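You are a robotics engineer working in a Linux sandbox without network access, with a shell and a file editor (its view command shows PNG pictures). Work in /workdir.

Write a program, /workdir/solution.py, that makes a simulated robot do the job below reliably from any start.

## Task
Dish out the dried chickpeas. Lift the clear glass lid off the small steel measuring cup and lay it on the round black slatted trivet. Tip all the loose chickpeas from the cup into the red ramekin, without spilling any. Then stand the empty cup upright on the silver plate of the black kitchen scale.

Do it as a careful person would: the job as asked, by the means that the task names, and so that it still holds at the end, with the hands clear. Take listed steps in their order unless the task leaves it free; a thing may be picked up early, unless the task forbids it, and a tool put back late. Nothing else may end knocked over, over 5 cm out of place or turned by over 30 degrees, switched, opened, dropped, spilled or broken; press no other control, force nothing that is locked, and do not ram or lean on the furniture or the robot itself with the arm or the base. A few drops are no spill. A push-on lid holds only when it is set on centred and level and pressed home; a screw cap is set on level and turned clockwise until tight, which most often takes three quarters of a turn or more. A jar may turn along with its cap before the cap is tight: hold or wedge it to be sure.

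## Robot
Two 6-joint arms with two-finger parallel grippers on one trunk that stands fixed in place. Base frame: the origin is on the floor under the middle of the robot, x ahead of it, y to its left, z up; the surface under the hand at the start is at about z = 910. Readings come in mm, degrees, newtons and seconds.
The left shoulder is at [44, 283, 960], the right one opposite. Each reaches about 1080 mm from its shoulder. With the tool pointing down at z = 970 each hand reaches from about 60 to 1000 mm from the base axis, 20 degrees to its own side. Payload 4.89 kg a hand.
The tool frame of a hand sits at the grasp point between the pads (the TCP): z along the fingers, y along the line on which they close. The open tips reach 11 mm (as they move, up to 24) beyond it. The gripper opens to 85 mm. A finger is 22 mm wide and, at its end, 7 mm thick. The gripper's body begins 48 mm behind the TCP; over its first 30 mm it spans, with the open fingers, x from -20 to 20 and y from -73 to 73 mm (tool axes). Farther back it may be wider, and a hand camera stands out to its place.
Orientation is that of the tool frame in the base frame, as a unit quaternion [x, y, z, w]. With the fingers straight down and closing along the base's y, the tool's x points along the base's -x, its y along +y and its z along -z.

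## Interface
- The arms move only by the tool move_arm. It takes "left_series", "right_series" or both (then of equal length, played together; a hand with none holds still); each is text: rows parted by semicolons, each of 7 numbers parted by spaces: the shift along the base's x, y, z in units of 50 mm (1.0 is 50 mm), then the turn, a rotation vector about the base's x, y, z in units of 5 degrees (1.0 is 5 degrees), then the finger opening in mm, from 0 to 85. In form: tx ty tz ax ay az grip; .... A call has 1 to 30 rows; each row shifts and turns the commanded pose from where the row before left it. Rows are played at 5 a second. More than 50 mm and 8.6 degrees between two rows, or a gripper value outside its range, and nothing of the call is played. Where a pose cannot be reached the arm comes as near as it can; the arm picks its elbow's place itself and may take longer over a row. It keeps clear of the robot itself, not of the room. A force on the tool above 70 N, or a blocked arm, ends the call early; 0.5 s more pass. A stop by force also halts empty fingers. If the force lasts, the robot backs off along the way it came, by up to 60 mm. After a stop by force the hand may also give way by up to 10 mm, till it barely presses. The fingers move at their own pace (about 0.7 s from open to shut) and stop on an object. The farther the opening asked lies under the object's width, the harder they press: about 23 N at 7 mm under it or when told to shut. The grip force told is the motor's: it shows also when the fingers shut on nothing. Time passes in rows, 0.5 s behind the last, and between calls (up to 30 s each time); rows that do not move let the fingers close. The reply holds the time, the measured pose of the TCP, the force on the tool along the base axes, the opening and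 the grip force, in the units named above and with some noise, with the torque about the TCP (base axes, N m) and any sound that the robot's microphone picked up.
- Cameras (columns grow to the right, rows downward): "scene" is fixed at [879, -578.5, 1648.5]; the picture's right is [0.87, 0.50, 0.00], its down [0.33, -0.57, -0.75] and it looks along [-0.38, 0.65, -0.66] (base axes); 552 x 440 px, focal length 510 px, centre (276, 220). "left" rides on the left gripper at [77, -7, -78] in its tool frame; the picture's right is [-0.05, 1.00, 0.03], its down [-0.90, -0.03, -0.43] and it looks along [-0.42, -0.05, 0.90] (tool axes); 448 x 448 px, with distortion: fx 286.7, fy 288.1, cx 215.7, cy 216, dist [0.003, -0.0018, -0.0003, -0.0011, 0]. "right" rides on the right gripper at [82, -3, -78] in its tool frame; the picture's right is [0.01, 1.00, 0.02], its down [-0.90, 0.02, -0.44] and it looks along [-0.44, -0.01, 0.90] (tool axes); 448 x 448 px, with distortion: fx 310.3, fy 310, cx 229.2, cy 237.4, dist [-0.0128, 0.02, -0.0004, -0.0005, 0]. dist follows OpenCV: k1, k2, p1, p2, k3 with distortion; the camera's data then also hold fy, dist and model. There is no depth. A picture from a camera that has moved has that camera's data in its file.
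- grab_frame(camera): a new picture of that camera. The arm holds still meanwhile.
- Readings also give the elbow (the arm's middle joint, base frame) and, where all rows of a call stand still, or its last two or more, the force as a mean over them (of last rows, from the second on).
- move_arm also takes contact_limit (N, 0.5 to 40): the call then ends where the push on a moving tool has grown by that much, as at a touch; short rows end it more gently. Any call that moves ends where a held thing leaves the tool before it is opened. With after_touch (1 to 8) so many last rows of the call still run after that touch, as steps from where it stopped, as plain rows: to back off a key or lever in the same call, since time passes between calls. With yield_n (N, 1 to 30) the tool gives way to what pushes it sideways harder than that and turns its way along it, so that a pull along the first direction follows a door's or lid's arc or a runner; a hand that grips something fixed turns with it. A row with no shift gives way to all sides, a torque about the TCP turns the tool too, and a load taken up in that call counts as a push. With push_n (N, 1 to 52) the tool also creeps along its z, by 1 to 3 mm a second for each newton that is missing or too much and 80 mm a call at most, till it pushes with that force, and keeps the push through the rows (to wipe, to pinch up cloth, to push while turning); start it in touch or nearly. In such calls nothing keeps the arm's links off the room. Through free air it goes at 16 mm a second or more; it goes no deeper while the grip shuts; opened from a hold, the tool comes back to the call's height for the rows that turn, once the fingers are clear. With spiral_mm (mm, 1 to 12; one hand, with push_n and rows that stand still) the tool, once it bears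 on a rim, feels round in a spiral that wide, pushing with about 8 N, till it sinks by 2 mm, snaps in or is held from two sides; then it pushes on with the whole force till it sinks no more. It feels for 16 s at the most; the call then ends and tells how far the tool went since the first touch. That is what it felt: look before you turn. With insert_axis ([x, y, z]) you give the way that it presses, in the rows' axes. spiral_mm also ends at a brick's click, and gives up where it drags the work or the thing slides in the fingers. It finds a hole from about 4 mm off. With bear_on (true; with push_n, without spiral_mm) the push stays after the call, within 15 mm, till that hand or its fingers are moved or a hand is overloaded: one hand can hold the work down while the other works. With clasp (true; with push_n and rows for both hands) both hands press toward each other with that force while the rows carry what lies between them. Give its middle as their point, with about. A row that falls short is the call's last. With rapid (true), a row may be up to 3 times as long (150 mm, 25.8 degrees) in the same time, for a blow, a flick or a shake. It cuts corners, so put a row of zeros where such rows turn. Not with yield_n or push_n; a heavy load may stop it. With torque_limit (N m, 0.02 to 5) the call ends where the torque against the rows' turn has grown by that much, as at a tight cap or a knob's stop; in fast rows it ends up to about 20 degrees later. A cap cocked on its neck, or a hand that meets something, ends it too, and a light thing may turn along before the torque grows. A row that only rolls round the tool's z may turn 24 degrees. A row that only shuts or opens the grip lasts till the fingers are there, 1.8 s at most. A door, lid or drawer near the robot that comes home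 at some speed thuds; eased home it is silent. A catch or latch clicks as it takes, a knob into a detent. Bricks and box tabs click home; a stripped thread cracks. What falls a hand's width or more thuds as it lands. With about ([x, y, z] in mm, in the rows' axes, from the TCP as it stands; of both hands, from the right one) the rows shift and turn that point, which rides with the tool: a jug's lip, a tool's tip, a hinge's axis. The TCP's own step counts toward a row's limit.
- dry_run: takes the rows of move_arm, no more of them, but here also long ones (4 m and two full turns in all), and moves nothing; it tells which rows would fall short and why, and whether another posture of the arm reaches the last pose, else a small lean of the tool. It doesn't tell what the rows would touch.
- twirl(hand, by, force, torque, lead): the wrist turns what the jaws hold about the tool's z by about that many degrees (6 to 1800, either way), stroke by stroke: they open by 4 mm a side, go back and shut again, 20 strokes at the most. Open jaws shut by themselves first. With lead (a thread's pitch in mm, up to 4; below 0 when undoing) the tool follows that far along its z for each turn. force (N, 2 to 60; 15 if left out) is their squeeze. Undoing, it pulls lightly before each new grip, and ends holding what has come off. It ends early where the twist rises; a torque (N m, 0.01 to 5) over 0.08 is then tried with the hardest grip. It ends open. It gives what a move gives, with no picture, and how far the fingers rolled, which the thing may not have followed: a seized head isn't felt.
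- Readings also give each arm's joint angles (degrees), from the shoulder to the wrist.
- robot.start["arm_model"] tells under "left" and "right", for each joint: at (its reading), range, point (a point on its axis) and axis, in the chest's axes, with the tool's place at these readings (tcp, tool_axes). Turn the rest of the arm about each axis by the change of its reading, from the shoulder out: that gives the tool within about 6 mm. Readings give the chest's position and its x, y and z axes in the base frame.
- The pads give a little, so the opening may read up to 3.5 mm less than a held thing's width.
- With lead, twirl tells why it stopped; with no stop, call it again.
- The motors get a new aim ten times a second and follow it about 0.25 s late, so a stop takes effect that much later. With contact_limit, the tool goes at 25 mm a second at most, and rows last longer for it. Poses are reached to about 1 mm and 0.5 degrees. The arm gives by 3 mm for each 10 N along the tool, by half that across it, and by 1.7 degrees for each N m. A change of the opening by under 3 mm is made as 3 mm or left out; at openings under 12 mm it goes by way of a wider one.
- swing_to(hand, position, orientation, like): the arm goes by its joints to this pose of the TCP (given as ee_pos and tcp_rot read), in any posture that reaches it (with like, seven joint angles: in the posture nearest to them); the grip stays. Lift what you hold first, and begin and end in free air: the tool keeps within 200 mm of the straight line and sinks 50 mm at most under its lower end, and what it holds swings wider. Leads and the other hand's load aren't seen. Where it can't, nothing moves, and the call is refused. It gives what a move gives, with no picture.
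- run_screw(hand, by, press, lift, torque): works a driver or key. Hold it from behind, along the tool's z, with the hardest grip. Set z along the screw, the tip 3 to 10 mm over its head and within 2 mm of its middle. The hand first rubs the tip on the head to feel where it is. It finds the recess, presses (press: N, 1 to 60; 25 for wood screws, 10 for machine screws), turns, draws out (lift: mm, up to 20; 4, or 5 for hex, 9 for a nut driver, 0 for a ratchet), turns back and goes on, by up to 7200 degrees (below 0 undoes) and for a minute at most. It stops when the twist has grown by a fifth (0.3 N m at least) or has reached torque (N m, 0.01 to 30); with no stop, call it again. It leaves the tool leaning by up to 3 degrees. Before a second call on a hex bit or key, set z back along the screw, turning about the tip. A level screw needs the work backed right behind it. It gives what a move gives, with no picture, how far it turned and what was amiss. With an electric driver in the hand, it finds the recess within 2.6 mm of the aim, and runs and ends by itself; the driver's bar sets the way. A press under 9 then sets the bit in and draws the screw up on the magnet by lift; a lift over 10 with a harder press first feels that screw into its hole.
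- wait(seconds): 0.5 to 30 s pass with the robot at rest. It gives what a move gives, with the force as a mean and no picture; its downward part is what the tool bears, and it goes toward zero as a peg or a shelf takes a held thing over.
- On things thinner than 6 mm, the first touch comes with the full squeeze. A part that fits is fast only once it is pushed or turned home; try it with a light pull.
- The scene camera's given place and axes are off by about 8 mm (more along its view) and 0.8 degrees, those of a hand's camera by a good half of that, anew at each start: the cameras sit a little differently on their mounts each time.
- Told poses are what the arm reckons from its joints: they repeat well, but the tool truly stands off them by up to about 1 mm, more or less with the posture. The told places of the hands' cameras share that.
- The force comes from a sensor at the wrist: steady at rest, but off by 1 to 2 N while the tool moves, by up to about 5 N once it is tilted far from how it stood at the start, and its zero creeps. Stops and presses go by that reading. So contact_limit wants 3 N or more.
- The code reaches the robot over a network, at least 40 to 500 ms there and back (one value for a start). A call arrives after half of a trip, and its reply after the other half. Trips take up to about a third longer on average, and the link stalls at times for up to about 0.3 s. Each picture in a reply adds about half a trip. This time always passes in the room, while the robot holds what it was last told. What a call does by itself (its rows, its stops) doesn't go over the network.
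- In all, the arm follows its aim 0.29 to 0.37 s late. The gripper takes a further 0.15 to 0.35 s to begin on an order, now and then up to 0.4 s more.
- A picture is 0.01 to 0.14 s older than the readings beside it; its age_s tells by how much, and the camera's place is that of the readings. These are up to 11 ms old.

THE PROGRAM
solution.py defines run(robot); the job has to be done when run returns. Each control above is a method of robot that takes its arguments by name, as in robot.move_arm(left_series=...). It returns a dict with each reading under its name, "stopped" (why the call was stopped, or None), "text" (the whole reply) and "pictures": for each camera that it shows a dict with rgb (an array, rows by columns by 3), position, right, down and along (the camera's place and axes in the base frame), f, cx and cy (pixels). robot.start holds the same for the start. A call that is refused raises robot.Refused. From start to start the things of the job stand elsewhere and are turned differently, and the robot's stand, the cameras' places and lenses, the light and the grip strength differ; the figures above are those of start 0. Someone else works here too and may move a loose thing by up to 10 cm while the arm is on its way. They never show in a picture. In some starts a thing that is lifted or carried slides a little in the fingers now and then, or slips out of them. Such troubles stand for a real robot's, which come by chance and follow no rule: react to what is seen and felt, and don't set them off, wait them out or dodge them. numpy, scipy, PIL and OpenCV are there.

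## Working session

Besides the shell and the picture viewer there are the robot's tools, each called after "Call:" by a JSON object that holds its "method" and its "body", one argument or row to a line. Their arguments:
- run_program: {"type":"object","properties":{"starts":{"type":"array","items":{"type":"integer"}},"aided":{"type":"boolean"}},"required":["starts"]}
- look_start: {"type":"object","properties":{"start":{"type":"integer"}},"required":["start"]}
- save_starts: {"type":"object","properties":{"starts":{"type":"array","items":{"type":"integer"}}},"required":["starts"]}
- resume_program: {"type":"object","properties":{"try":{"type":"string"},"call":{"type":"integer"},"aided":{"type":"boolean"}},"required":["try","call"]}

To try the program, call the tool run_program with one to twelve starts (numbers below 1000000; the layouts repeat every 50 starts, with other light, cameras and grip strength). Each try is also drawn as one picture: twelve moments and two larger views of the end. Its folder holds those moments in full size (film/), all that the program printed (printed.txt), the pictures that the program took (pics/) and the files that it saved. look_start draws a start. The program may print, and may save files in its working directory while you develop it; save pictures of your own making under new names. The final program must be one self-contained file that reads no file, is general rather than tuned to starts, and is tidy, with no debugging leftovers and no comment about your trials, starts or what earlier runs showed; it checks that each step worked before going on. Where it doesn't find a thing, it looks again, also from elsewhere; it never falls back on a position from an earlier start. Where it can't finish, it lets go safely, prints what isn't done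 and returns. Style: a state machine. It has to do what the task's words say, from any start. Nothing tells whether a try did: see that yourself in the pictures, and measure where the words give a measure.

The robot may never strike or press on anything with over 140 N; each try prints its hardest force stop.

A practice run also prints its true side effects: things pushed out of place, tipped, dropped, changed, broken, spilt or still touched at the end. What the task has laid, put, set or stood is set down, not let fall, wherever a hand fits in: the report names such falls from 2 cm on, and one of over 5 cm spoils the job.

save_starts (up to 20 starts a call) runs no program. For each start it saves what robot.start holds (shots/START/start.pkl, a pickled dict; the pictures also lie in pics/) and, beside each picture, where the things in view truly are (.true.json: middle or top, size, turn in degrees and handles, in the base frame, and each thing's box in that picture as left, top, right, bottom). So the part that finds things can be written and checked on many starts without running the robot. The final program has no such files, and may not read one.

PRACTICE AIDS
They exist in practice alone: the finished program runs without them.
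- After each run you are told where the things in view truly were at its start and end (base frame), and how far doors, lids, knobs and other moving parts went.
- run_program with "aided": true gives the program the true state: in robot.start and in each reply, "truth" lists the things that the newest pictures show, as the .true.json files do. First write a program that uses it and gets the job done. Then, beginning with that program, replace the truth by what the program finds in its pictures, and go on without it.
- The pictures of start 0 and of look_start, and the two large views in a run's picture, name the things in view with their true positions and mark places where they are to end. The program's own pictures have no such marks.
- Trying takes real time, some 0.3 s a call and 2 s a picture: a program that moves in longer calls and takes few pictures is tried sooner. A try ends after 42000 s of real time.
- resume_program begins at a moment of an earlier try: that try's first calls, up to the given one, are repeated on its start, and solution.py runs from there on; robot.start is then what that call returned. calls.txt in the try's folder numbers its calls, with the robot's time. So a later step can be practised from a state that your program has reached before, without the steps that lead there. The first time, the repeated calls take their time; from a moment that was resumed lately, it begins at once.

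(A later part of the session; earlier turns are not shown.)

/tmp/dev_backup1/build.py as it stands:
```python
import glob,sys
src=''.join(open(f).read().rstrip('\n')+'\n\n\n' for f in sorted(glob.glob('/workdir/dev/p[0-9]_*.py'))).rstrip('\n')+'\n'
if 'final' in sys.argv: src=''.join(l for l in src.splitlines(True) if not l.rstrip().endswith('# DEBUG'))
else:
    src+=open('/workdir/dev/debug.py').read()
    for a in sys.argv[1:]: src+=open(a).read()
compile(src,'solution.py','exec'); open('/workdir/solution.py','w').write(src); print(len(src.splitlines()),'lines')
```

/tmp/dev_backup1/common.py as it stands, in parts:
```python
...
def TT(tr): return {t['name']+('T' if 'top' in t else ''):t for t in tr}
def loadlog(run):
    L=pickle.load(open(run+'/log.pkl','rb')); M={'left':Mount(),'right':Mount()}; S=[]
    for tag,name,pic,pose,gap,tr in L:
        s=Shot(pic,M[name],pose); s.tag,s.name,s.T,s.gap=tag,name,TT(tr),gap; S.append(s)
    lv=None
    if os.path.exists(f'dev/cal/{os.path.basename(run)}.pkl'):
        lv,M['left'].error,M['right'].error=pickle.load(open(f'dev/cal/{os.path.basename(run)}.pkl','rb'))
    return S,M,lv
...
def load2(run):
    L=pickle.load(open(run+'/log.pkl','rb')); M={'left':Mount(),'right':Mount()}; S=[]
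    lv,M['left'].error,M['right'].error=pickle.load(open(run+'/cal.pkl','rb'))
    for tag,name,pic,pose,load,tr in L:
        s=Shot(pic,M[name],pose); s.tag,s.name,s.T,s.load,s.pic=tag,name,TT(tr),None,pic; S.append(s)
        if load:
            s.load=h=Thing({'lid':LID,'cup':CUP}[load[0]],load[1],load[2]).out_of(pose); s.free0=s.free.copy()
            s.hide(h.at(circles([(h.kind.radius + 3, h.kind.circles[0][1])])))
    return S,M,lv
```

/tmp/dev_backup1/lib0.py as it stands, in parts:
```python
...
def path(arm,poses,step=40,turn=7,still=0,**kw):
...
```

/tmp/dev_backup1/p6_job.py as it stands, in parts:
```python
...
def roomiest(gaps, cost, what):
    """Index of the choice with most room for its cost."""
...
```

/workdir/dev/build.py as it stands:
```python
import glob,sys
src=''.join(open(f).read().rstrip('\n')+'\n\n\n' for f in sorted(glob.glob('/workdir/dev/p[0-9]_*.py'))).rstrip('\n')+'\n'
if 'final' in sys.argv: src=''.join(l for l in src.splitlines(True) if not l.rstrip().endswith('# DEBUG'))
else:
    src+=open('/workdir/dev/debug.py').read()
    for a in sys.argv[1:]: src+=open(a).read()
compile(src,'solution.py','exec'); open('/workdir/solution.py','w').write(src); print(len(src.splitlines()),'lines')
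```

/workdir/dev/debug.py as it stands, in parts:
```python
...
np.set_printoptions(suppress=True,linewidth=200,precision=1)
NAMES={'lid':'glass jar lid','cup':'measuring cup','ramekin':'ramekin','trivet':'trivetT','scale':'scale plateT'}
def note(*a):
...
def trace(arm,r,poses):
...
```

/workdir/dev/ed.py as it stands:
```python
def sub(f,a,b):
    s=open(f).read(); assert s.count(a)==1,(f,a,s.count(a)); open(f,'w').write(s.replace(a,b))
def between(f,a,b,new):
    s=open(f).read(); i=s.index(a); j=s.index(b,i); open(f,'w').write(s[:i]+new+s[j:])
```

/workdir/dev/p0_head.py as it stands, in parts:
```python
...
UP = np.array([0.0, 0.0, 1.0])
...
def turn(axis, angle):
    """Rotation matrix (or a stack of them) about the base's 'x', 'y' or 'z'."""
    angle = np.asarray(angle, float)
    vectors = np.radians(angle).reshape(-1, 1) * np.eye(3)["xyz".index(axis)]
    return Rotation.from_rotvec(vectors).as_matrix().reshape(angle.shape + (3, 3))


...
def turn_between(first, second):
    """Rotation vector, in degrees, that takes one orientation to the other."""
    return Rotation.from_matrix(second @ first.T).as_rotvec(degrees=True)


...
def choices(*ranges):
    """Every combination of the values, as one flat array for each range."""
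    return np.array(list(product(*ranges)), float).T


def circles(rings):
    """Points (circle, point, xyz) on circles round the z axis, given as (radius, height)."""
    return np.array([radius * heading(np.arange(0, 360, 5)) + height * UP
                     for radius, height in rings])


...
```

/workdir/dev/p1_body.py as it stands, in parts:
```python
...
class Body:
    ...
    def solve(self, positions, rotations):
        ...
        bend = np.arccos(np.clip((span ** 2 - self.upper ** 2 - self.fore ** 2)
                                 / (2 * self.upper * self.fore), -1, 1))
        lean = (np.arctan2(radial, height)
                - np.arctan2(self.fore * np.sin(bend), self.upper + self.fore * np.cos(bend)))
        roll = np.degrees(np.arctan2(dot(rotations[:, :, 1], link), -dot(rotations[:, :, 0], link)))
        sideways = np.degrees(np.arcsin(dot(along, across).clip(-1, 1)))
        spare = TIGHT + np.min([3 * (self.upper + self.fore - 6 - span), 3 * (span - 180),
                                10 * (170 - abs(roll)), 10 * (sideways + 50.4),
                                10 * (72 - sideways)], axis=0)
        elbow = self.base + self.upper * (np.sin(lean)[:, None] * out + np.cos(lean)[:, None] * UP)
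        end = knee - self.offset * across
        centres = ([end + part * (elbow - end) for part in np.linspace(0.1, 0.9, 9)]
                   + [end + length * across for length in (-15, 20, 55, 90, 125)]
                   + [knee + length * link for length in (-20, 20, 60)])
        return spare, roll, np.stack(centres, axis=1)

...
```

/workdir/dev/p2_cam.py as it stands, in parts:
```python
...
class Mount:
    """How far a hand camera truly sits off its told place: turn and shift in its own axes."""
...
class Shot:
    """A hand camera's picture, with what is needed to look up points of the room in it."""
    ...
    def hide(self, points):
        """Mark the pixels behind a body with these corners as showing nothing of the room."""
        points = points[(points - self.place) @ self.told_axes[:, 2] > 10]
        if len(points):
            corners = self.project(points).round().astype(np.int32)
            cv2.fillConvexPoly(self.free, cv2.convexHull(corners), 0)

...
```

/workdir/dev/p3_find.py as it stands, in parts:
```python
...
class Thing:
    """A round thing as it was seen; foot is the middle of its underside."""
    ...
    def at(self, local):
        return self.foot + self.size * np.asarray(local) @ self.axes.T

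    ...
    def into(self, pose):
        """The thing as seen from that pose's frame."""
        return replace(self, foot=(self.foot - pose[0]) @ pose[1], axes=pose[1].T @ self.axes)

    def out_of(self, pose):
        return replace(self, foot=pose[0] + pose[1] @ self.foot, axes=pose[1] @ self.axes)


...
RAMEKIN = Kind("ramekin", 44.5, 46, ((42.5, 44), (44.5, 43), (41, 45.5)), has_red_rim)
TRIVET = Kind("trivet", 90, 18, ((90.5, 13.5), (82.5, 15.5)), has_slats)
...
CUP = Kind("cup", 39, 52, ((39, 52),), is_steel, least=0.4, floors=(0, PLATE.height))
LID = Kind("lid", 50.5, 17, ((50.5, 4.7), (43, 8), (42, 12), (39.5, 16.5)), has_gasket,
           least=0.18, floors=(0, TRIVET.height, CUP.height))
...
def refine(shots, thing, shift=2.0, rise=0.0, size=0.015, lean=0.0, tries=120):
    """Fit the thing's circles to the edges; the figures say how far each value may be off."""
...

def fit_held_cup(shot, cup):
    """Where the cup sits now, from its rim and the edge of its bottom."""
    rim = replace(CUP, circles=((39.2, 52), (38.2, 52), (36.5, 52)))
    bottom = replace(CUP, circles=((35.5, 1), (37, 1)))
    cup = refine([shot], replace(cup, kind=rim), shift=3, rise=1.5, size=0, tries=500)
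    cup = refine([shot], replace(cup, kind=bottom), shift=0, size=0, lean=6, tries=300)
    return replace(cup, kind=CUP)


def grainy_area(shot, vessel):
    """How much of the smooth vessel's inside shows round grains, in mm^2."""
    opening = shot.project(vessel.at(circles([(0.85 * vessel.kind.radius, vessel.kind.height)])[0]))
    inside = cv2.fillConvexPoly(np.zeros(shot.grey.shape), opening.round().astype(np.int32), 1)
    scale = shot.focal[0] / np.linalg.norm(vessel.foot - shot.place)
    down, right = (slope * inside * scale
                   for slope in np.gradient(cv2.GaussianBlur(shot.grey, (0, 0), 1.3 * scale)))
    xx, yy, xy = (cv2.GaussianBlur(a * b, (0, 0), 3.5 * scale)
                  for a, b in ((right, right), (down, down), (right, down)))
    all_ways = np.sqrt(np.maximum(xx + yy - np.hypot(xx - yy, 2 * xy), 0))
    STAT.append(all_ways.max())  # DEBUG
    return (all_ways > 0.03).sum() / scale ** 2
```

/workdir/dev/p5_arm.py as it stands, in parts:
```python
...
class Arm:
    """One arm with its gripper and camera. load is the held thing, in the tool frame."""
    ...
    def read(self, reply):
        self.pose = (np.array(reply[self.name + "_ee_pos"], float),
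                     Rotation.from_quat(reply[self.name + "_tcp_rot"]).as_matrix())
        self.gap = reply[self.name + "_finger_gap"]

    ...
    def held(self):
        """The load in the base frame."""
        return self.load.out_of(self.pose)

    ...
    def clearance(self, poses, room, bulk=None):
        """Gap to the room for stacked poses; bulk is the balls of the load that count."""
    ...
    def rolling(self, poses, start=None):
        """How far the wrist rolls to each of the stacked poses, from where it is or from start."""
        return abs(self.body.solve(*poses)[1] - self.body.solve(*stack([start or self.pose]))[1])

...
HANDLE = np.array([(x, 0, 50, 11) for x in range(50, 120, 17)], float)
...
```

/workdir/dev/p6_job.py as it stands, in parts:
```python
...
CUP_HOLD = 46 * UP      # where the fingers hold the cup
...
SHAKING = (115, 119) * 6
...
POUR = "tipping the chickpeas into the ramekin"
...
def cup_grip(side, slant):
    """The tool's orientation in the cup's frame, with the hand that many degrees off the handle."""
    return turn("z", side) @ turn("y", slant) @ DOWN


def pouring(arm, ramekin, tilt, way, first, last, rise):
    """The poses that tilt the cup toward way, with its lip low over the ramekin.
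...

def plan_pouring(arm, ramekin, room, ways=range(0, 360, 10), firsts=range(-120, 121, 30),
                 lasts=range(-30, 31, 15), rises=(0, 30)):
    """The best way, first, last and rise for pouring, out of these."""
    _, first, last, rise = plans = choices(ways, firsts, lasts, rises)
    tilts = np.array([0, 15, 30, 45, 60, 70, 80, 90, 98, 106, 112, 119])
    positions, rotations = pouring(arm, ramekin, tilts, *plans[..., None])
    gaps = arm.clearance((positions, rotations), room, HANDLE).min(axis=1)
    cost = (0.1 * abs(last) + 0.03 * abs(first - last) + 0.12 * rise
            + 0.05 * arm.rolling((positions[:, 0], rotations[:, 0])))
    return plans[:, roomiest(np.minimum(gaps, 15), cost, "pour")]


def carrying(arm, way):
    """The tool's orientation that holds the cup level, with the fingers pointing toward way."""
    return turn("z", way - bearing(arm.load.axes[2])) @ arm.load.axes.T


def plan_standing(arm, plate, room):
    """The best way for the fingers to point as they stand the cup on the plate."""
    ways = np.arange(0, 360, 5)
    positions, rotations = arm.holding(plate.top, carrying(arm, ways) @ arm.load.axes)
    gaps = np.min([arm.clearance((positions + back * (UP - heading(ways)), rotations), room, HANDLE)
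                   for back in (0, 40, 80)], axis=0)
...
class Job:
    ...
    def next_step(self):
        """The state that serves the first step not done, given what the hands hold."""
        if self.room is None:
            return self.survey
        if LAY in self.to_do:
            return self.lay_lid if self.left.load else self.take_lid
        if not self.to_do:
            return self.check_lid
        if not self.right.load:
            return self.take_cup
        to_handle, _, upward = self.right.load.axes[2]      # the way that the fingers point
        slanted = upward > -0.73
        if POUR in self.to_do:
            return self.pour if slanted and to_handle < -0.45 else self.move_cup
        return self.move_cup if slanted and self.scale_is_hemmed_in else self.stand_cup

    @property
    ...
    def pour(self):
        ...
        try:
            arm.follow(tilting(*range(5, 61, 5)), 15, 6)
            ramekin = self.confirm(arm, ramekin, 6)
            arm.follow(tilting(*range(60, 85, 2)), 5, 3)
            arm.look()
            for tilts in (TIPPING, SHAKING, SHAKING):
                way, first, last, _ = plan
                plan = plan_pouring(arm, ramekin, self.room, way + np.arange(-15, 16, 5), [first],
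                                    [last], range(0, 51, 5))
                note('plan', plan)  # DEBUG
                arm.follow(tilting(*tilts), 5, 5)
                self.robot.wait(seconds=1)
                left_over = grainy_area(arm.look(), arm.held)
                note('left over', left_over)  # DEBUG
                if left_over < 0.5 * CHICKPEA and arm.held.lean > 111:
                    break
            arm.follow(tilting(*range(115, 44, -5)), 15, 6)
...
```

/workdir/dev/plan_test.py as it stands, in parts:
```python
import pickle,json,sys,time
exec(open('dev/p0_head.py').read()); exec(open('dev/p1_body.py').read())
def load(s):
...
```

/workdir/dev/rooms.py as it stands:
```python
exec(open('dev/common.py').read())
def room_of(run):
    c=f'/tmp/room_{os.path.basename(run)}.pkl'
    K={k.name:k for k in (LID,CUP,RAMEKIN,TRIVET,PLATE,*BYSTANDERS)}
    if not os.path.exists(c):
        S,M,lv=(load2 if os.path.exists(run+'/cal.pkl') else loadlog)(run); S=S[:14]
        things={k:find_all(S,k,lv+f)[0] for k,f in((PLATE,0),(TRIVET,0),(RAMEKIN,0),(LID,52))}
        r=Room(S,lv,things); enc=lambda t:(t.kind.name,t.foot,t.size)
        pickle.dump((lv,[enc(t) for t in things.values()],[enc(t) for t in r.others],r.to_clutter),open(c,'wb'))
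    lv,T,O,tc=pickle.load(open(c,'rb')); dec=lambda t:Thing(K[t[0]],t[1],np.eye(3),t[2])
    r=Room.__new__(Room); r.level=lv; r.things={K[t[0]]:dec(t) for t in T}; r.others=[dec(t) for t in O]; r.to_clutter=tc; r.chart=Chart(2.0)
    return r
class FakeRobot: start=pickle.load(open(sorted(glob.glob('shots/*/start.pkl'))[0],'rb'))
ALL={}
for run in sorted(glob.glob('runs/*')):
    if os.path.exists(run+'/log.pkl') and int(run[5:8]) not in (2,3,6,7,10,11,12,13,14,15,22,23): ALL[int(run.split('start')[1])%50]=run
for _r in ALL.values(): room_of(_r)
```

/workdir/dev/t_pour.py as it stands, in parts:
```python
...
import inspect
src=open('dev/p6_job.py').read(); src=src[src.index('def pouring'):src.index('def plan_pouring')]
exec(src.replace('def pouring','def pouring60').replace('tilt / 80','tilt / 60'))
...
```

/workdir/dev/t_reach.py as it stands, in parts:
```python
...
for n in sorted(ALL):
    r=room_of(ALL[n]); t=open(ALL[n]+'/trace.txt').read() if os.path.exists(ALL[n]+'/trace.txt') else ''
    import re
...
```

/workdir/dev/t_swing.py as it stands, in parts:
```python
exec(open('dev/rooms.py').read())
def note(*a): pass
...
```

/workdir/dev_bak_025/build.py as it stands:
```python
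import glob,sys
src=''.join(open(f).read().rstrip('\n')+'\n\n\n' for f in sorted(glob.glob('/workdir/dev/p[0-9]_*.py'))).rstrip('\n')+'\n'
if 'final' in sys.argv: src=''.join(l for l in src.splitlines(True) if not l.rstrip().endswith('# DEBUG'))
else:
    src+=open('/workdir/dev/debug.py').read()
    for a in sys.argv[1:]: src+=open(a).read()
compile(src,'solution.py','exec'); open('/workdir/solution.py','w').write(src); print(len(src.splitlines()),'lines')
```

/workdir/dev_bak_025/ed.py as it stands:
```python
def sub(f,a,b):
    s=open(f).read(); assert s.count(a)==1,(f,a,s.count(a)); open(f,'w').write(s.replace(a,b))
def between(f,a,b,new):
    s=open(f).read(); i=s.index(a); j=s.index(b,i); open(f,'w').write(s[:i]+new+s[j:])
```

```bash
cd /workdir && sed -n 20,30p dev/common.py; cat > dev/t_fit.py <<'EOF'
exec(open('dev/common.py').read())
import multiprocessing as mp
def fit(shot,cup,mode):
    rim = replace(CUP, circles=((39.2, 52), (38.2, 52), (36.5, 52)))
    bottom = replace(CUP, circles=mode[2])
    cup = refine([shot], replace(cup, kind=rim), shift=3, rise=1.5, size=0, tries=500)
    shot=copy(shot); shot.free=shot.free.copy()
    if mode[0]:
        ring=cup.at(circles([(mode[0],1)])[0]); shot.hide(ring[ring[:,2]<cup.foot[2]-mode[1]])
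    cup = refine([shot], replace(cup, kind=bottom), shift=0, size=0, lean=6, tries=300)
    return replace(cup, kind=CUP)
B=((35.5,1),(37,1))
MODES=[(0,0,B),(55,8,B),(55,15,B),(55,8,((36,1),(37.5,1))),(55,8,((35,1),(36.5,1)))]
def one(run):
    L=pickle.load(open(run+'/log.pkl','rb')); M=Mount(); M.error=pickle.load(open(run+'/cal.pkl','rb'))[2]; out=[]; loads=None
    G=cup_grip(180,53)
    import re
    m=re.findall(r'seen cup .*? size (\S+)',open(run+'/trace.txt').read()); size=float(m[0]) if m else 1
    for tag,name,pic,pose,load,tr in L:
        T=TT(tr)
        if not(load and load[0]=='cup' and 'measuring cup' in T and -0.85<load[2][2][2]): loads=None; continue
        s=Shot(pic,M,pose); loads=loads or [Thing(CUP,-G.T@CUP_HOLD*size,G.T,size)]*len(MODES)
        loads=[fit(s,l.out_of(pose),m).into(pose) for l,m in zip(loads,MODES)]
        out.append([T['measuring cup'].get('tilt') or 0]+[l.out_of(pose).lean for l in loads])
    return out
runs=[r for r in sorted(glob.glob('runs/01[6-9]_*')+glob.glob('runs/02[0234]_*')) if os.path.exists(r+'/cal.pkl')]
with mp.Pool(2) as p: A=np.array([x for o in p.map(one,runs) for x in o])
print(len(runs),len(A))
for a,b in ((50,70),(70,106),(106,130)):
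    k=(A[:,0]>a)&(A[:,0]<=b); E=A[k,1:]-A[k,:1]; print(a,b,k.sum(),'mean',E.mean(0),'sd',E.std(0),'min',E.min(0),'max',E.max(0))
EOF
OMP_NUM_THREADS=1 timeout 570 python dev/t_fit.py
```

```text
    for tag,name,pic,pose,load,tr in L:
        s=Shot(pic,M[name],pose); s.tag,s.name,s.T,s.load,s.pic=tag,name,TT(tr),None,pic; S.append(s)
        if load:
            s.load=h=Thing({'lid':LID,'cup':CUP}[load[0]],load[1],load[2]).out_of(pose); s.free0=s.free.copy()
            s.hide(h.at(circles([(h.kind.radius + 3, h.kind.circles[0][1])])))
    return S,M,lv
48 317
50 70 31 mean [-1.91 -1.6  -1.6  -2.07 -0.94] sd [1.22 1.28 1.27 1.73 1.24] min [-4.48 -4.23 -4.23 -8.75 -3.91] max [1.36 1.72 1.7  1.19 2.65]
70 106 46 mean [-2.89 -2.25 -2.24 -2.54 -1.51] sd [1.25 1.43 1.27 1.42 1.04] min [-6.   -5.51 -5.36 -5.83 -3.62] max [-0.51  2.19  2.11  1.34  2.54]
106 130 41 mean [-0.44 -2.12 -2.01 -2.37 -1.66] sd [0.8  1.01 1.05 1.2  0.84] min [-2.41 -4.49 -4.66 -5.36 -4.08] max [ 0.92  0.36  0.08 -0.23  0.71]
```

```bash
cd /workdir && python - <<'EOF'
exec(open('dev/ed.py').read())
sub('dev/t_fit.py','MODES=[(0,0,B),(55,8,B),(55,15,B),(55,8,((36,1),(37.5,1))),(55,8,((35,1),(36.5,1)))]','MODES=[(0,0,((34.5,1),(36,1))),(55,15,((34.5,1),(36,1))),(55,15,((34,1),(35.5,1))),(55,15,((33.5,1),(35,1))),(55,15,((34.3,1),(35.3,1)))]')
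EOF
OMP_NUM_THREADS=1 timeout 570 python dev/t_fit.py
```

```text
48 317
50 70 31 mean [-1.47 -0.56 -0.02 -0.04 -0.41] sd [1.23 1.12 1.21 1.35 1.31] min [-4.38 -3.37 -2.59 -3.11 -3.49] max [1.52 2.72 3.18 3.46 2.6 ]
70 106 46 mean [-1.79 -1.04 -0.55 -0.13 -1.11] sd [1.3  0.96 1.05 1.04 1.46] min [-5.05 -3.66 -3.16 -3.01 -4.98] max [1.22 2.48 3.02 2.99 2.55]
106 130 41 mean [-0.9  -1.09 -0.6  -0.19 -0.36] sd [0.5  0.82 0.97 0.93 1.15] min [-2.06 -4.   -3.64 -3.07 -3.63] max [0.45 0.93 1.03 2.04 1.84]
```

```bash
cd /workdir && python - <<'EOF'
exec(open('dev/ed.py').read())
between('dev/p3_find.py','def fit_held_cup','def grainy_area','''def fit_held_cup(shot, cup):
    """Where the cup sits now, from its rim and the edge of its bottom."""
    rim = replace(CUP, circles=((39.2, 52), (38.2, 52), (36.5, 52)))
    bottom = replace(CUP, circles=((34, 1), (35.5, 1)))
    cup = refine([shot], replace(cup, kind=rim), shift=3, rise=1.5, size=0, tries=500)
    around = cup.at(circles([(55, 1)])[0])
    shot.hide(around[around[:, 2] < cup.foot[2] - 15])      # the low side, where chickpeas heap up
    cup = refine([shot], replace(cup, kind=bottom), shift=0, size=0, lean=6, tries=300)
    return replace(cup, kind=CUP)


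''')
sub('dev/p1_body.py','10 * (72 - sideways)','10 * (LIMIT - sideways)')
EOF
cat > dev/t_swing2.py <<'EOF'
LIMIT=72
exec(open('dev/rooms.py').read())
import multiprocessing as mp
def note(*a): pass
G=cup_grip(180,53)
def load(s,side):
    ax=G.T@turn('y',-s); return Thing(CUP,G.T@np.array([-0.2*s,0,6+0.2*s])-52*ax[:,2],ax@turn('z',180-side))
def one(a):
    global LIMIT
    n,LIMIT=a
    room=room_of(ALL[n]); c=room.things[LID].foot; room.things[LID]=replace(room.things[LID],foot=room.things[TRIVET].top); ram=room.things[RAMEKIN]; out=[]
    for side in (-32,0):
        arm=Arm(FakeRobot,'right'); arm.pose=(c+58*UP,turn('z',-88)@cup_grip(side,53)); arm.load=load(2,side)
        w,f,l,r=plan_pouring(arm,ram,room); ok=0
        for s in range(4,28,2):
            arm.load=load(s,side)
            try: plan_pouring(arm,ram,room,w+np.arange(-15,16,5),[f],[l],range(0,51,5)); ok=s
            except Trouble: break
        out.append(ok)
    return min(out)
with mp.Pool(2) as p:
    print(sorted(ALL))
    for lim in map(int,sys.argv[1:]): print(lim,p.map(one,[(n,lim) for n in sorted(ALL)]))
EOF
OMP_NUM_THREADS=1 timeout 570 python dev/t_swing2.py 72 82 85
```

```text
[0, 1, 2, 3, 4, 5, 6, 7, 8, 9, 10, 11, 12, 13, 14, 15, 16, 17, 18, 19, 20, 21, 22, 23, 24, 25, 26, 27, 28, 29, 30, 31, 32, 33, 34, 35, 36, 40, 46]
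72 [16, 12, 12, 14, 20, 16, 20, 20, 20, 16, 18, 18, 18, 24, 6, 20, 18, 12, 20, 8, 20, 18, 20, 14, 14, 12, 18, 16, 14, 20, 18, 16, 20, 8, 8, 12, 12, 6, 24]
82 [22, 12, 12, 14, 22, 16, 20, 20, 22, 16, 22, 18, 18, 24, 6, 22, 18, 22, 22, 16, 22, 18, 20, 14, 14, 12, 18, 16, 14, 20, 18, 16, 20, 8, 10, 16, 12, 14, 24]
85 [22, 12, 12, 14, 22, 16, 22, 22, 22, 16, 22, 18, 18, 24, 6, 22, 18, 22, 22, 16, 22, 18, 22, 14, 14, 12, 18, 16, 14, 22, 18, 16, 20, 8, 10, 16, 12, 14, 24]
```

```bash
cd /workdir && python - <<'EOF'
exec(open('dev/ed.py').read())
between('dev/p6_job.py','def plan_pouring','def carrying','''def plan_pouring(arm, ramekin, room, ways=range(0, 360, 10), firsts=range(-120, 121, 30),
                 lasts=range(-30, 31, 15), rises=(0, 30), swing=14):
    """The best way, first, last and rise for pouring, out of these.

    As it is tipped, the cup may swing back in the fingers, so that the hand has to go farther:
    a plan that leaves room for so many degrees of that is better.
    """
    _, first, last, rise = plans = choices(ways, firsts, lasts, rises)
    tilts = np.array([0, 15, 30, 45, 60, 70, 80, 90, 98, 106, 112, 119])
    positions, rotations = pouring(arm, ramekin, tilts, *plans[..., None])
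    gaps = arm.clearance((positions, rotations), room, HANDLE).min(axis=1)
    cost = (0.1 * abs(last) + 0.03 * abs(first - last) + 0.12 * rise
            + 0.05 * arm.rolling((positions[:, 0], rotations[:, 0])))
    swung = copy(arm)
    for angle in (swing / 2, swing):
        swung.load = arm.load.out_of((0, turn("y", angle)))
        ends = pouring(swung, ramekin, tilts[-3:], *plans[..., None])
        cost += (5 - swung.clearance(ends, room, HANDLE).min(axis=1)).clip(0, 15)
    return plans[:, roomiest(np.minimum(gaps, 15), cost, "pour")]


''')
sub('dev/p6_job.py','''                                    [last], range(0, 51, 5))''','''                                    [last], range(0, 51, 5), swing=0)''')
sub('dev/t_swing2.py','range(0,51,5))','range(0,51,5),0)')
EOF
OMP_NUM_THREADS=1 timeout 570 python dev/t_swing2.py 72 82
```

```text
[0, 1, 2, 3, 4, 5, 6, 7, 8, 9, 10, 11, 12, 13, 14, 15, 16, 17, 18, 19, 20, 21, 22, 23, 24, 25, 26, 27, 28, 29, 30, 31, 32, 33, 34, 35, 36, 40, 46]
72 [16, 20, 18, 20, 24, 18, 20, 24, 20, 16, 18, 18, 20, 24, 20, 20, 18, 16, 24, 8, 20, 20, 24, 16, 20, 12, 18, 24, 20, 24, 18, 24, 20, 20, 8, 18, 14, 6, 24]
82 [18, 22, 22, 20, 22, 18, 20, 20, 22, 18, 18, 20, 20, 24, 20, 22, 18, 18, 22, 16, 22, 22, 20, 16, 22, 18, 18, 22, 22, 20, 18, 24, 20, 22, 16, 16, 16, 14, 24]
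```

```bash
cd /workdir && python - <<'EOF'
exec(open('dev/ed.py').read())
sub('dev/p1_body.py','10 * (LIMIT - sideways)','10 * (82 - sideways)')
sub('dev/p6_job.py','''rises=(0, 30), swing=14):
    """The best way, first, last and rise for pouring, out of these.
''','''rises=(0, 30), end=max(SHAKING), swing=14):
    """The best way, first, last and rise, out of these, for pouring up to the tilt end.
''')
sub('dev/p6_job.py','98, 106, 112, 119])','98, 106, 111, end])')
sub('dev/p6_job.py','range(0, 51, 5), swing=0)','range(0, 51, 5), max(tilts), swing=0)')
sub('dev/p6_job.py','''        if POUR in self.to_do:
            return self.pour if slanted and to_handle < -0.45 else self.move_cup
''','''        if POUR in self.to_do:
            fresh_grip = self.tries[self.pour] < 2 * self.tries[self.take_cup]
            return self.pour if slanted and to_handle < -0.45 and fresh_grip else self.move_cup
''')
EOF
cat > dev/x7.py <<'EOF'


# experiment: a grip as if the cup had swung by 9 degrees already
POURING_GRIP = 44
_play = Arm.play
def play(self, poses, **k):
    r = _play(self, poses, **k)
    if self.load and self.load.kind is CUP and self.held.lean > 100:
        note('EXP lean', self.held.lean, 'rot err', np.linalg.norm(turn_between(self.pose[1], poses[-1][1])), 'joints', self.robot.wait(seconds=0.5)['right_joint angles'])
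    return r
Arm.play = play
_area = grainy_area; N = []
def grainy_area(shot, v):
    N.append(1); a = _area(shot, v); note('EXP area', a)
    return 200 if len(N) == 1 else a
EOF
python dev/build.py dev/x7.py
```

```text
1286 lines
```

Call:
{"method": "run_program", "body": {
  "starts": [840,334,319,24]
}}

```text
start 840: the program ran to its end; ended at 230 s after 105 calls; force stops 0; side effects: none; picture: runs/031_start840/film.png
truly, at the start (base frame, mm): glass jar lid middle [488.0, 27.0, 976.0], turned -84.0 degrees; trivet top [495.0, 285.0, 933.0], turned 83.0 degrees; measuring cup middle [493.0, -15.0, 941.0], turned -84.0 degrees; ramekin middle [789.0, 116.0, 938.0], turned 103.0 degrees; scale plate top [945.0, -47.0, 935.0], turned -94.0 degrees; trivet middle [495.0, 285.0, 924.0], turned 83.0 degrees; hot plate dial middle [676.0, 378.0, 983.0], turned to 0.0 degrees (shut 0.0, open 165.0); coconut oil bowl middle [528.0, -210.0, 950.0], turned -84.0 degrees; coconut oil lump middle [517.0, -199.0, 928.0]; pot holder middle [459.0, 559.0, 921.0], turned -88.0 degrees; coconut oil lump middle [515.0, -231.0, 926.0]; shallow saucepan middle [753.0, 495.0, 1032.0], turned 136.0 degrees; coconut oil lump middle [552.0, -218.0, 928.0]; coconut oil lump middle [543.0, -235.0, 927.0]; lavender bottle cap middle [549.0, -327.0, 976.0], turned -97.0 degrees; ribbed glass bowl middle [653.0, -90.0, 960.0], turned -68.0 degrees
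truly, at the end (base frame, mm): glass jar lid middle [496.0, 286.0, 942.0], turned -81.0 degrees; trivet top [495.0, 285.0, 933.0], turned 83.0 degrees; measuring cup middle [906.0, -32.0, 961.0], turned 159.0 degrees; ramekin middle [789.0, 116.0, 938.0], turned 103.0 degrees; scale plate top [945.0, -47.0, 935.0], turned -94.0 degrees; pot holder middle [459.0, 559.0, 921.0], turned -88.0 degrees; teaspoon middle [501.0, -635.0, 922.0], turned 76.0 degrees; lavender bottle cap middle [549.0, -327.0, 976.0], turned -97.0 degrees; spoon middle [572.0, -576.0, 924.0], turned 80.0 degrees; tea tree bottle cap middle [606.0, -362.0, 976.0], turned -57.0 degrees; lavender oil bottle middle [549.0, -327.0, 947.0], turned -97.0 degrees
truly, parts that move: hot plate dial turns from 0 (shut) to 165 (open) degrees: 0 at the start, 0 to 0 on the way, 0 at the end; scale tare button slides from 0 (shut) to 2 (open) mm: -0 at the start, -0 to -0 on the way, -0 at the end; scale power button slides from 0 (shut) to 2 (open) mm: -0 at the start, -0 to -0 on the way, -0 at the end
The job is done.

start 334: the program ran to its end; ended at 225 s after 108 calls; force stops 0; side effects: none; picture: runs/031_start334/film.png
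truly, at the start (base frame, mm): glass jar lid middle [484.0, -40.0, 963.0], turned -88.0 degrees; trivet top [518.0, 143.0, 921.0], turned -106.0 degrees; measuring cup middle [486.0, -83.0, 929.0], turned -88.0 degrees; ramekin middle [876.0, 39.0, 926.0], turned -83.0 degrees; scale plate top [939.0, -102.0, 922.0], turned -78.0 degrees; trivet middle [518.0, 143.0, 912.0], turned -106.0 degrees; coconut oil bowl middle [508.0, -280.0, 937.0], turned -88.0 degrees; coconut oil lump middle [498.0, -268.0, 915.0]; ribbed glass bowl middle [613.0, -131.0, 948.0], turned -88.0 degrees; coconut oil lump middle [493.0, -300.0, 914.0]; lavender bottle cap middle [555.0, -359.0, 963.0], turned -69.0 degrees
truly, at the end (base frame, mm): glass jar lid middle [519.0, 143.0, 929.0], turned -88.0 degrees; trivet top [518.0, 143.0, 921.0], turned -106.0 degrees; measuring cup middle [897.0, -105.0, 948.0], turned -177.0 degrees; ramekin middle [876.0, 39.0, 926.0], turned -83.0 degrees; scale plate top [939.0, -102.0, 922.0], turned -78.0 degrees; tea tree bottle cap middle [539.0, -397.0, 963.0], turned -36.0 degrees; pot holder middle [497.0, 491.0, 909.0], turned -67.0 degrees; lavender bottle cap middle [555.0, -359.0, 963.0], turned -69.0 degrees; tea tree oil bottle middle [539.0, -397.0, 934.0], turned -36.0 degrees; teaspoon middle [454.0, -702.0, 910.0], turned 72.0 degrees; spoon middle [523.0, -666.0, 911.0], turned 63.0 degrees
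truly, parts that move: scale power button slides from 0 (shut) to 2 (open) mm: -0 at the start, -0 to -0 on the way, -0 at the end; scale tare button slides from 0 (shut) to 2 (open) mm: -0 at the start, -0 to -0 on the way, -0 at the end; hot plate dial turns from 0 (shut) to 165 (open) degrees: 0 at the start, 0 to 0 on the way, 0 at the end; top island chest drawer slides from 0 (shut) to 475 (open) mm: 0 at the start, 0 to 0 on the way, 0 at the end
The job is done.

start 319: the program ran to its end; ended at 213 s after 102 calls; force stops 0; side effects: none; picture: runs/031_start319/film.png
truly, at the start (base frame, mm): glass jar lid middle [482.0, 5.0, 979.0], turned -89.0 degrees; trivet top [512.0, 229.0, 936.0], turned -66.0 degrees; measuring cup middle [483.0, -37.0, 944.0], turned -89.0 degrees; ramekin middle [840.0, 90.0, 941.0], turned 10.0 degrees; scale plate top [922.0, -60.0, 938.0], turned -91.0 degrees; coconut oil bowl middle [503.0, -235.0, 952.0], turned -89.0 degrees; coconut oil lump middle [493.0, -223.0, 931.0]; coconut oil lump middle [488.0, -255.0, 929.0]; lavender bottle cap middle [549.0, -314.0, 979.0], turned -70.0 degrees; coconut oil lump middle [526.0, -244.0, 931.0]; coconut oil lump middle [516.0, -260.0, 930.0]; ribbed glass bowl middle [633.0, -93.0, 963.0], turned -145.0 degrees; lavender oil bottle middle [549.0, -314.0, 950.0], turned -70.0 degrees; trivet middle [512.0, 229.0, 927.0], turned -66.0 degrees; tea tree bottle cap middle [556.0, -371.0, 979.0], turned -129.0 degrees
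truly, at the end (base frame, mm): glass jar lid middle [513.0, 230.0, 945.0], turned -89.0 degrees; trivet top [512.0, 229.0, 936.0], turned -66.0 degrees; measuring cup middle [881.0, -50.0, 964.0], turned 167.0 degrees; ramekin middle [840.0, 90.0, 941.0], turned 10.0 degrees; scale plate top [922.0, -60.0, 938.0], turned -91.0 degrees; pot holder middle [498.0, 521.0, 924.0], turned -111.0 degrees; teaspoon middle [444.0, -656.0, 925.0], turned 71.0 degrees; tea tree bottle cap middle [556.0, -371.0, 979.0], turned -129.0 degrees; spoon middle [511.0, -623.0, 927.0], turned 84.0 degrees; lavender bottle cap middle [549.0, -314.0, 979.0], turned -70.0 degrees; tea tree oil bottle middle [556.0, -371.0, 950.0], turned -129.0 degrees; timer dial middle [610.0, -672.0, 966.0], turned to 0.0 degrees (shut 0.0, open 355.0)
truly, parts that move: scale tare button slides from 0 (shut) to 2 (open) mm: -0 at the start, -0 to -0 on the way, -0 at the end; scale power button slides from 0 (shut) to 2 (open) mm: -0 at the start, -0 to -0 on the way, -0 at the end; timer dial turns from 0 (shut) to 355 (open) degrees: 0 at the start, 0 to 0 on the way, 0 at the end; hot plate dial turns from 0 (shut) to 165 (open) degrees: 0 at the start, 0 to 0 on the way, 0 at the end; top island chest drawer slides from 0 (shut) to 475 (open) mm: 0 at the start, 0 to 0 on the way, 0 at the end
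The job is done.

start 24: the program ran to its end; ended at 245 s after 104 calls; force stops 0; side effects: none; picture: runs/031_start24/film.png
truly, at the start (base frame, mm): glass jar lid middle [402.0, -109.0, 978.0], turned -95.0 degrees; trivet top [429.0, 83.0, 936.0], turned 111.0 degrees; measuring cup middle [398.0, -151.0, 944.0], turned -95.0 degrees; ramekin middle [645.0, 71.0, 941.0], turned -113.0 degrees; scale plate top [811.0, -262.0, 938.0], turned -106.0 degrees; lavender bottle cap middle [431.0, -434.0, 979.0], turned -77.0 degrees; coconut oil bowl middle [395.0, -351.0, 952.0], turned -95.0 degrees; ribbed glass bowl middle [538.0, -249.0, 963.0], turned -87.0 degrees; tea tree bottle cap middle [395.0, -476.0, 979.0], turned -98.0 degrees; coconut oil lump middle [417.0, -362.0, 931.0]; shea butter bowl middle [527.0, -428.0, 952.0], turned -85.0 degrees; lavender oil bottle middle [431.0, -434.0, 950.0], turned -77.0 degrees; coconut oil lump middle [386.0, -338.0, 931.0]; coconut oil lump middle [405.0, -377.0, 930.0]; coconut oil lump middle [378.0, -369.0, 929.0]; shea butter lump middle [512.0, -410.0, 929.0]
truly, at the end (base frame, mm): glass jar lid middle [429.0, 82.0, 944.0], turned -95.0 degrees; trivet top [429.0, 83.0, 936.0], turned 111.0 degrees; measuring cup middle [785.0, -230.0, 963.0], turned 130.0 degrees; ramekin middle [645.0, 71.0, 941.0], turned -113.0 degrees; scale plate top [811.0, -262.0, 938.0], turned -106.0 degrees; tea tree bottle cap middle [395.0, -476.0, 979.0], turned -98.0 degrees; lavender bottle cap middle [431.0, -434.0, 979.0], turned -77.0 degrees; tea tree oil bottle middle [395.0, -476.0, 950.0], turned -98.0 degrees; lavender oil bottle middle [431.0, -434.0, 950.0], turned -77.0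 degrees; coconut oil bowl middle [395.0, -351.0, 952.0], turned -95.0 degrees; coconut oil lump middle [405.0, -377.0, 930.0]; coconut oil lump middle [378.0, -369.0, 929.0]; shea butter bowl middle [527.0, -428.0, 952.0], turned -85.0 degrees; coconut oil lump middle [417.0, -362.0, 931.0]; lotion jar lid middle [540.0, -657.0, 965.0], turned -115.0 degrees; coconut oil lump middle [386.0, -338.0, 931.0]
truly, parts that move: scale power button slides from 0 (shut) to 2 (open) mm: -0 at the start, -0 to -0 on the way, -0 at the end; scale tare button slides from 0 (shut) to 2 (open) mm: -0 at the start, -0 to -0 on the way, -0 at the end; hot plate dial turns from 0 (shut) to 165 (open) degrees: 0 at the start, 0 to 0 on the way, 0 at the end; top island chest drawer slides from 0 (shut) to 475 (open) mm: 0 at the start, 0 to 0 on the way, 0 at the end
The job is done.
```

```bash
cd /workdir && for f in runs/031_*/trace.txt; do echo $f; grep -E "^EXP|^plan|held|TROUBLE|STATE move" $f | cut -c1-120; done
```

```text
runs/031_start24/trace.txt
  shot 25 held [-1.5 -0.2  4.7] [-10.   -0.8] 0.26
plan [290. -30.  30.  30.]
  shot 26 held [-1.8 -0.7  5.9] [-11.2  -0.8] 0.26
  shot 27 held [-2.  -0.5  6.9] [-10.   -0.2] 0.26
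plan [275. -30.  30.   0.]
EXP lean 113.41 rot err 0.60 joints [12.3, 43.0, 0.0, 67.4, 68.6, 19.6, -105.6]
EXP lean 115.22 rot err 0.28 joints [12.1, 43.4, 0.0, 66.5, 64.5, 18.5, -109.9]
  shot 28 held [-2.8 -0.1  7.1] [-9.8  0.4] 0.36
EXP area 58.60
plan [290. -30.  30.   5.]
EXP lean 119.29 rot err 0.34 joints [13.3, 59.5, 0.0, 34.9, 24.1, 28.5, -135.8]
  shot 29 held [-2.3 -0.1  7.1] [-8.1 -0.1] 0.36
EXP area 0.00
  shot 30 held [-1.8 -0.4  6.6] [-7.9 -1.2] 0.35
EXP area 6691.25
  shot 31 held [-2.3 -0.4  6.4] [-9.2  0. ] 0.33
  shot 32 held [-2.1 -0.5  6.5] [-9.6  0.3] 0.31
runs/031_start319/trace.txt
  shot 25 held [-1.  -0.5  6.9] [-10.3   2. ] 0.27
plan [270. -90.   0.  30.]
  shot 26 held [-1.4 -0.   6.7] [-8.9  0.1] 0.31
  shot 27 held [-0.7 -0.2  6.7] [-8.8  0.1] 0.35
plan [270. -90.   0.  30.]
EXP lean 115.25 rot err 0.45 joints [10.9, 58.1, 0.0, 50.4, 138.2, 21.9, -58.4]
  shot 28 held [-0.6 -0.5  6.3] [-7.8 -0.7] 0.36
EXP area 123.67
plan [270. -90.   0.  30.]
EXP lean 118.99 rot err 0.21 joints [10.4, 58.6, 0.0, 50.2, 140.3, 19.2, -57.9]
  shot 29 held [-0.5 -0.9  6.2] [-8.7 -0.1] 0.37
EXP area 61.81
  shot 30 held [-1.1 -0.8  6.3] [-8.1 -0.9] 0.42
EXP area 5386.83
  shot 31 held [-0.9 -0.8  7.2] [-9.   0.1] 0.37
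  shot 32 held [-1.3 -0.4  6.7] [-9.5  0.4] 0.34
runs/031_start334/trace.txt
  shot 25 held [-1.5 -0.3  8.8] [-8.6  1.8] 0.21
plan [290. -60. -15.  30.]
  shot 26 held [-0.9  0.6  8.3] [-6.7  0.6] 0.29
  shot 27 held [-0.7  0.   8.8] [-7.8  0.5] 0.23
plan [275. -60. -15.  30.]
EXP lean 114.00 rot err 0.10 joints [7.5, 59.1, 0.0, 51.4, 144.0, 24.0, -67.8]
EXP lean 114.74 rot err 0.29 joints [7.4, 59.0, 0.0, 51.7, 145.0, 23.4, -67.2]
  shot 28 held [-1.9 -0.1  9.4] [-9. -0.] 0.26
EXP area 0.00
plan [280. -60. -15.  30.]
EXP lean 119.17 rot err 0.27 joints [6.6, 61.5, 0.0, 47.3, 136.0, 15.4, -75.5]
  shot 29 held [-0.9 -0.   8.2] [-8.7 -0.4] 0.25
EXP area 174.01
plan [280. -60. -15.  30.]
EXP lean 118.93 rot err 0.21 joints [6.4, 61.0, 0.0, 47.8, 135.4, 15.9, -76.8]
  shot 30 held [-1.   0.1  8.2] [-8.1  1.4] 0.22
EXP area 224.42
  shot 31 held [-1.   0.6  8.6] [-8.3 -0.5] 0.38
EXP area 6797.36
  shot 32 held [-0.9 -0.5  9. ] [-8.3 -0.4] 0.24
  shot 33 held [-1.3 -0.5  8.7] [-8.2 -0.3] 0.26
runs/031_start840/trace.txt
  shot 25 held [-1.  -0.1  5.6] [-9.8  2.5] 0.26
plan [290. -60.   0.  30.]
  shot 26 held [-2.2  0.   5.8] [-8.8  1.1] 0.35
  shot 27 held [-2.  -0.3  5.4] [-8.1 -0.7] 0.26
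plan [280. -60.   0.  15.]
EXP lean 114.98 rot err 0.29 joints [13.2, 54.7, 0.0, 53.5, 117.7, 20.2, -81.0]
  shot 28 held [-1.9 -0.9  5.3] [-7.9  0.7] 0.38
EXP area 131.53
plan [280. -60.   0.  20.]
EXP lean 119.11 rot err 0.32 joints [12.7, 55.3, 0.0, 53.1, 116.5, 16.2, -80.3]
  shot 29 held [-1.2 -0.5  6.3] [-9.1  0.4] 0.41
EXP area 176.42
plan [280. -60.   0.  20.]
EXP lean 118.90 rot err 0.16 joints [12.6, 55.3, 0.0, 53.9, 118.9, 15.2, -79.2]
  shot 30 held [-1.2 -0.9  6.5] [-9.4  0.5] 0.40
EXP area 226.30
  shot 31 held [ 0.  -1.   8.3] [-13.2   0.4] 0.38
EXP area 7433.75
  shot 32 held [-0.8 -0.3  8.6] [-16.    1.4] 0.30
  shot 33 held [-1.9 -0.2  9.3] [-15.4   1. ] 0.32
```

```bash
cd /workdir && python dev/build.py final && python dev/unused.py; awk 'length>100' solution.py; grep -nE "DEBUG|STAT\b|note\(|judge\(|trace\(|LIMIT" solution.py; wc solution.py; diff dev/final_v1.py solution.py
```

```text
1198 lines
tool 0
rgb 0
sharp 0
grey 5
light 5
edges 3
free 7
 1198  6723 56107 solution.py
143c143
<                                 10 * (72 - sideways)], axis=0)
---
>                                 10 * (82 - sideways)], axis=0)
527c527
<     bottom = replace(CUP, circles=((35.5, 1), (37, 1)))
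---
>     bottom = replace(CUP, circles=((34, 1), (35.5, 1)))
528a529,530
>     around = cup.at(circles([(55, 1)])[0])
>     shot.hide(around[around[:, 2] < cup.foot[2] - 15])      # the low side, where chickpeas heap up
839,840c841,846
<                  lasts=range(-30, 31, 15), rises=(0, 30)):
<     """The best way, first, last and rise for pouring, out of these."""
---
>                  lasts=range(-30, 31, 15), rises=(0, 30), end=max(SHAKING), swing=14):
>     """The best way, first, last and rise, out of these, for pouring up to the tilt end.
> 
>     As it is tipped, the cup may swing back in the fingers, so that the hand has to go farther:
>     a plan that leaves room for so many degrees of that is better.
>     """
842c848
<     tilts = np.array([0, 15, 30, 45, 60, 70, 80, 90, 98, 106, 112, 119])
---
>     tilts = np.array([0, 15, 30, 45, 60, 70, 80, 90, 98, 106, 111, end])
846a853,857
>     swung = copy(arm)
>     for angle in (swing / 2, swing):
>         swung.load = arm.load.out_of((0, turn("y", angle)))
>         ends = pouring(swung, ramekin, tilts[-3:], *plans[..., None])
>         cost += (5 - swung.clearance(ends, room, HANDLE).min(axis=1)).clip(0, 15)
899c910,911
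<             return self.pour if slanted and to_handle < -0.45 else self.move_cup
---
>             fresh_grip = self.tries[self.pour] < 2 * self.tries[self.take_cup]
>             return self.pour if slanted and to_handle < -0.45 and fresh_grip else self.move_cup
1035c1047
<                                     [last], range(0, 51, 5))
---
>                                     [last], range(0, 51, 5), max(tilts), swing=0)
```

```bash
cd /workdir && cat dev/build.py; ls; ls dev
```

```text
import glob,sys
src=''.join(open(f).read().rstrip('\n')+'\n\n\n' for f in sorted(glob.glob('/workdir/dev/p[0-9]_*.py'))).rstrip('\n')+'\n'
if 'final' in sys.argv: src=''.join(l for l in src.splitlines(True) if not l.rstrip().endswith('# DEBUG'))
else:
    src+=open('/workdir/dev/debug.py').read()
    for a in sys.argv[1:]: src+=open(a).read()
compile(src,'solution.py','exec'); open('/workdir/solution.py','w').write(src); print(len(src.splitlines()),'lines')
dev
dev_bak_025
pics
runs
shots
solution.py
start0
v
aided1.py
atlas.py
bare.py
build.py
cal
cam0.py
chain.sh
common.py
cover.py
debug.py
ed.py
fin_cup.png
fin_pour.png
fin_scene.png
final_v1.py
lib0.py
m34.png
m840.png
mont.py
p0_head.py
p1_body.py
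p2_cam.py
p3_find.py
p4_room.py
p5_arm.py
p6_job.py
pan.py
plan_test.py
r840.png
replay.py
rooms.py
stats0.py
summ.py
t1.py
t_cal.py
t_chain.py
t_close.py
t_conf.py
t_find.py
t_fit.py
t_hand.py
t_lean.py
t_pea.py
t_pour.py
t_reach.py
t_swing.py
t_swing2.py
unused.py
v1.py
x1.py
x2.py
x3.py
x4.py
x5.py
x6.py
x7.py
```

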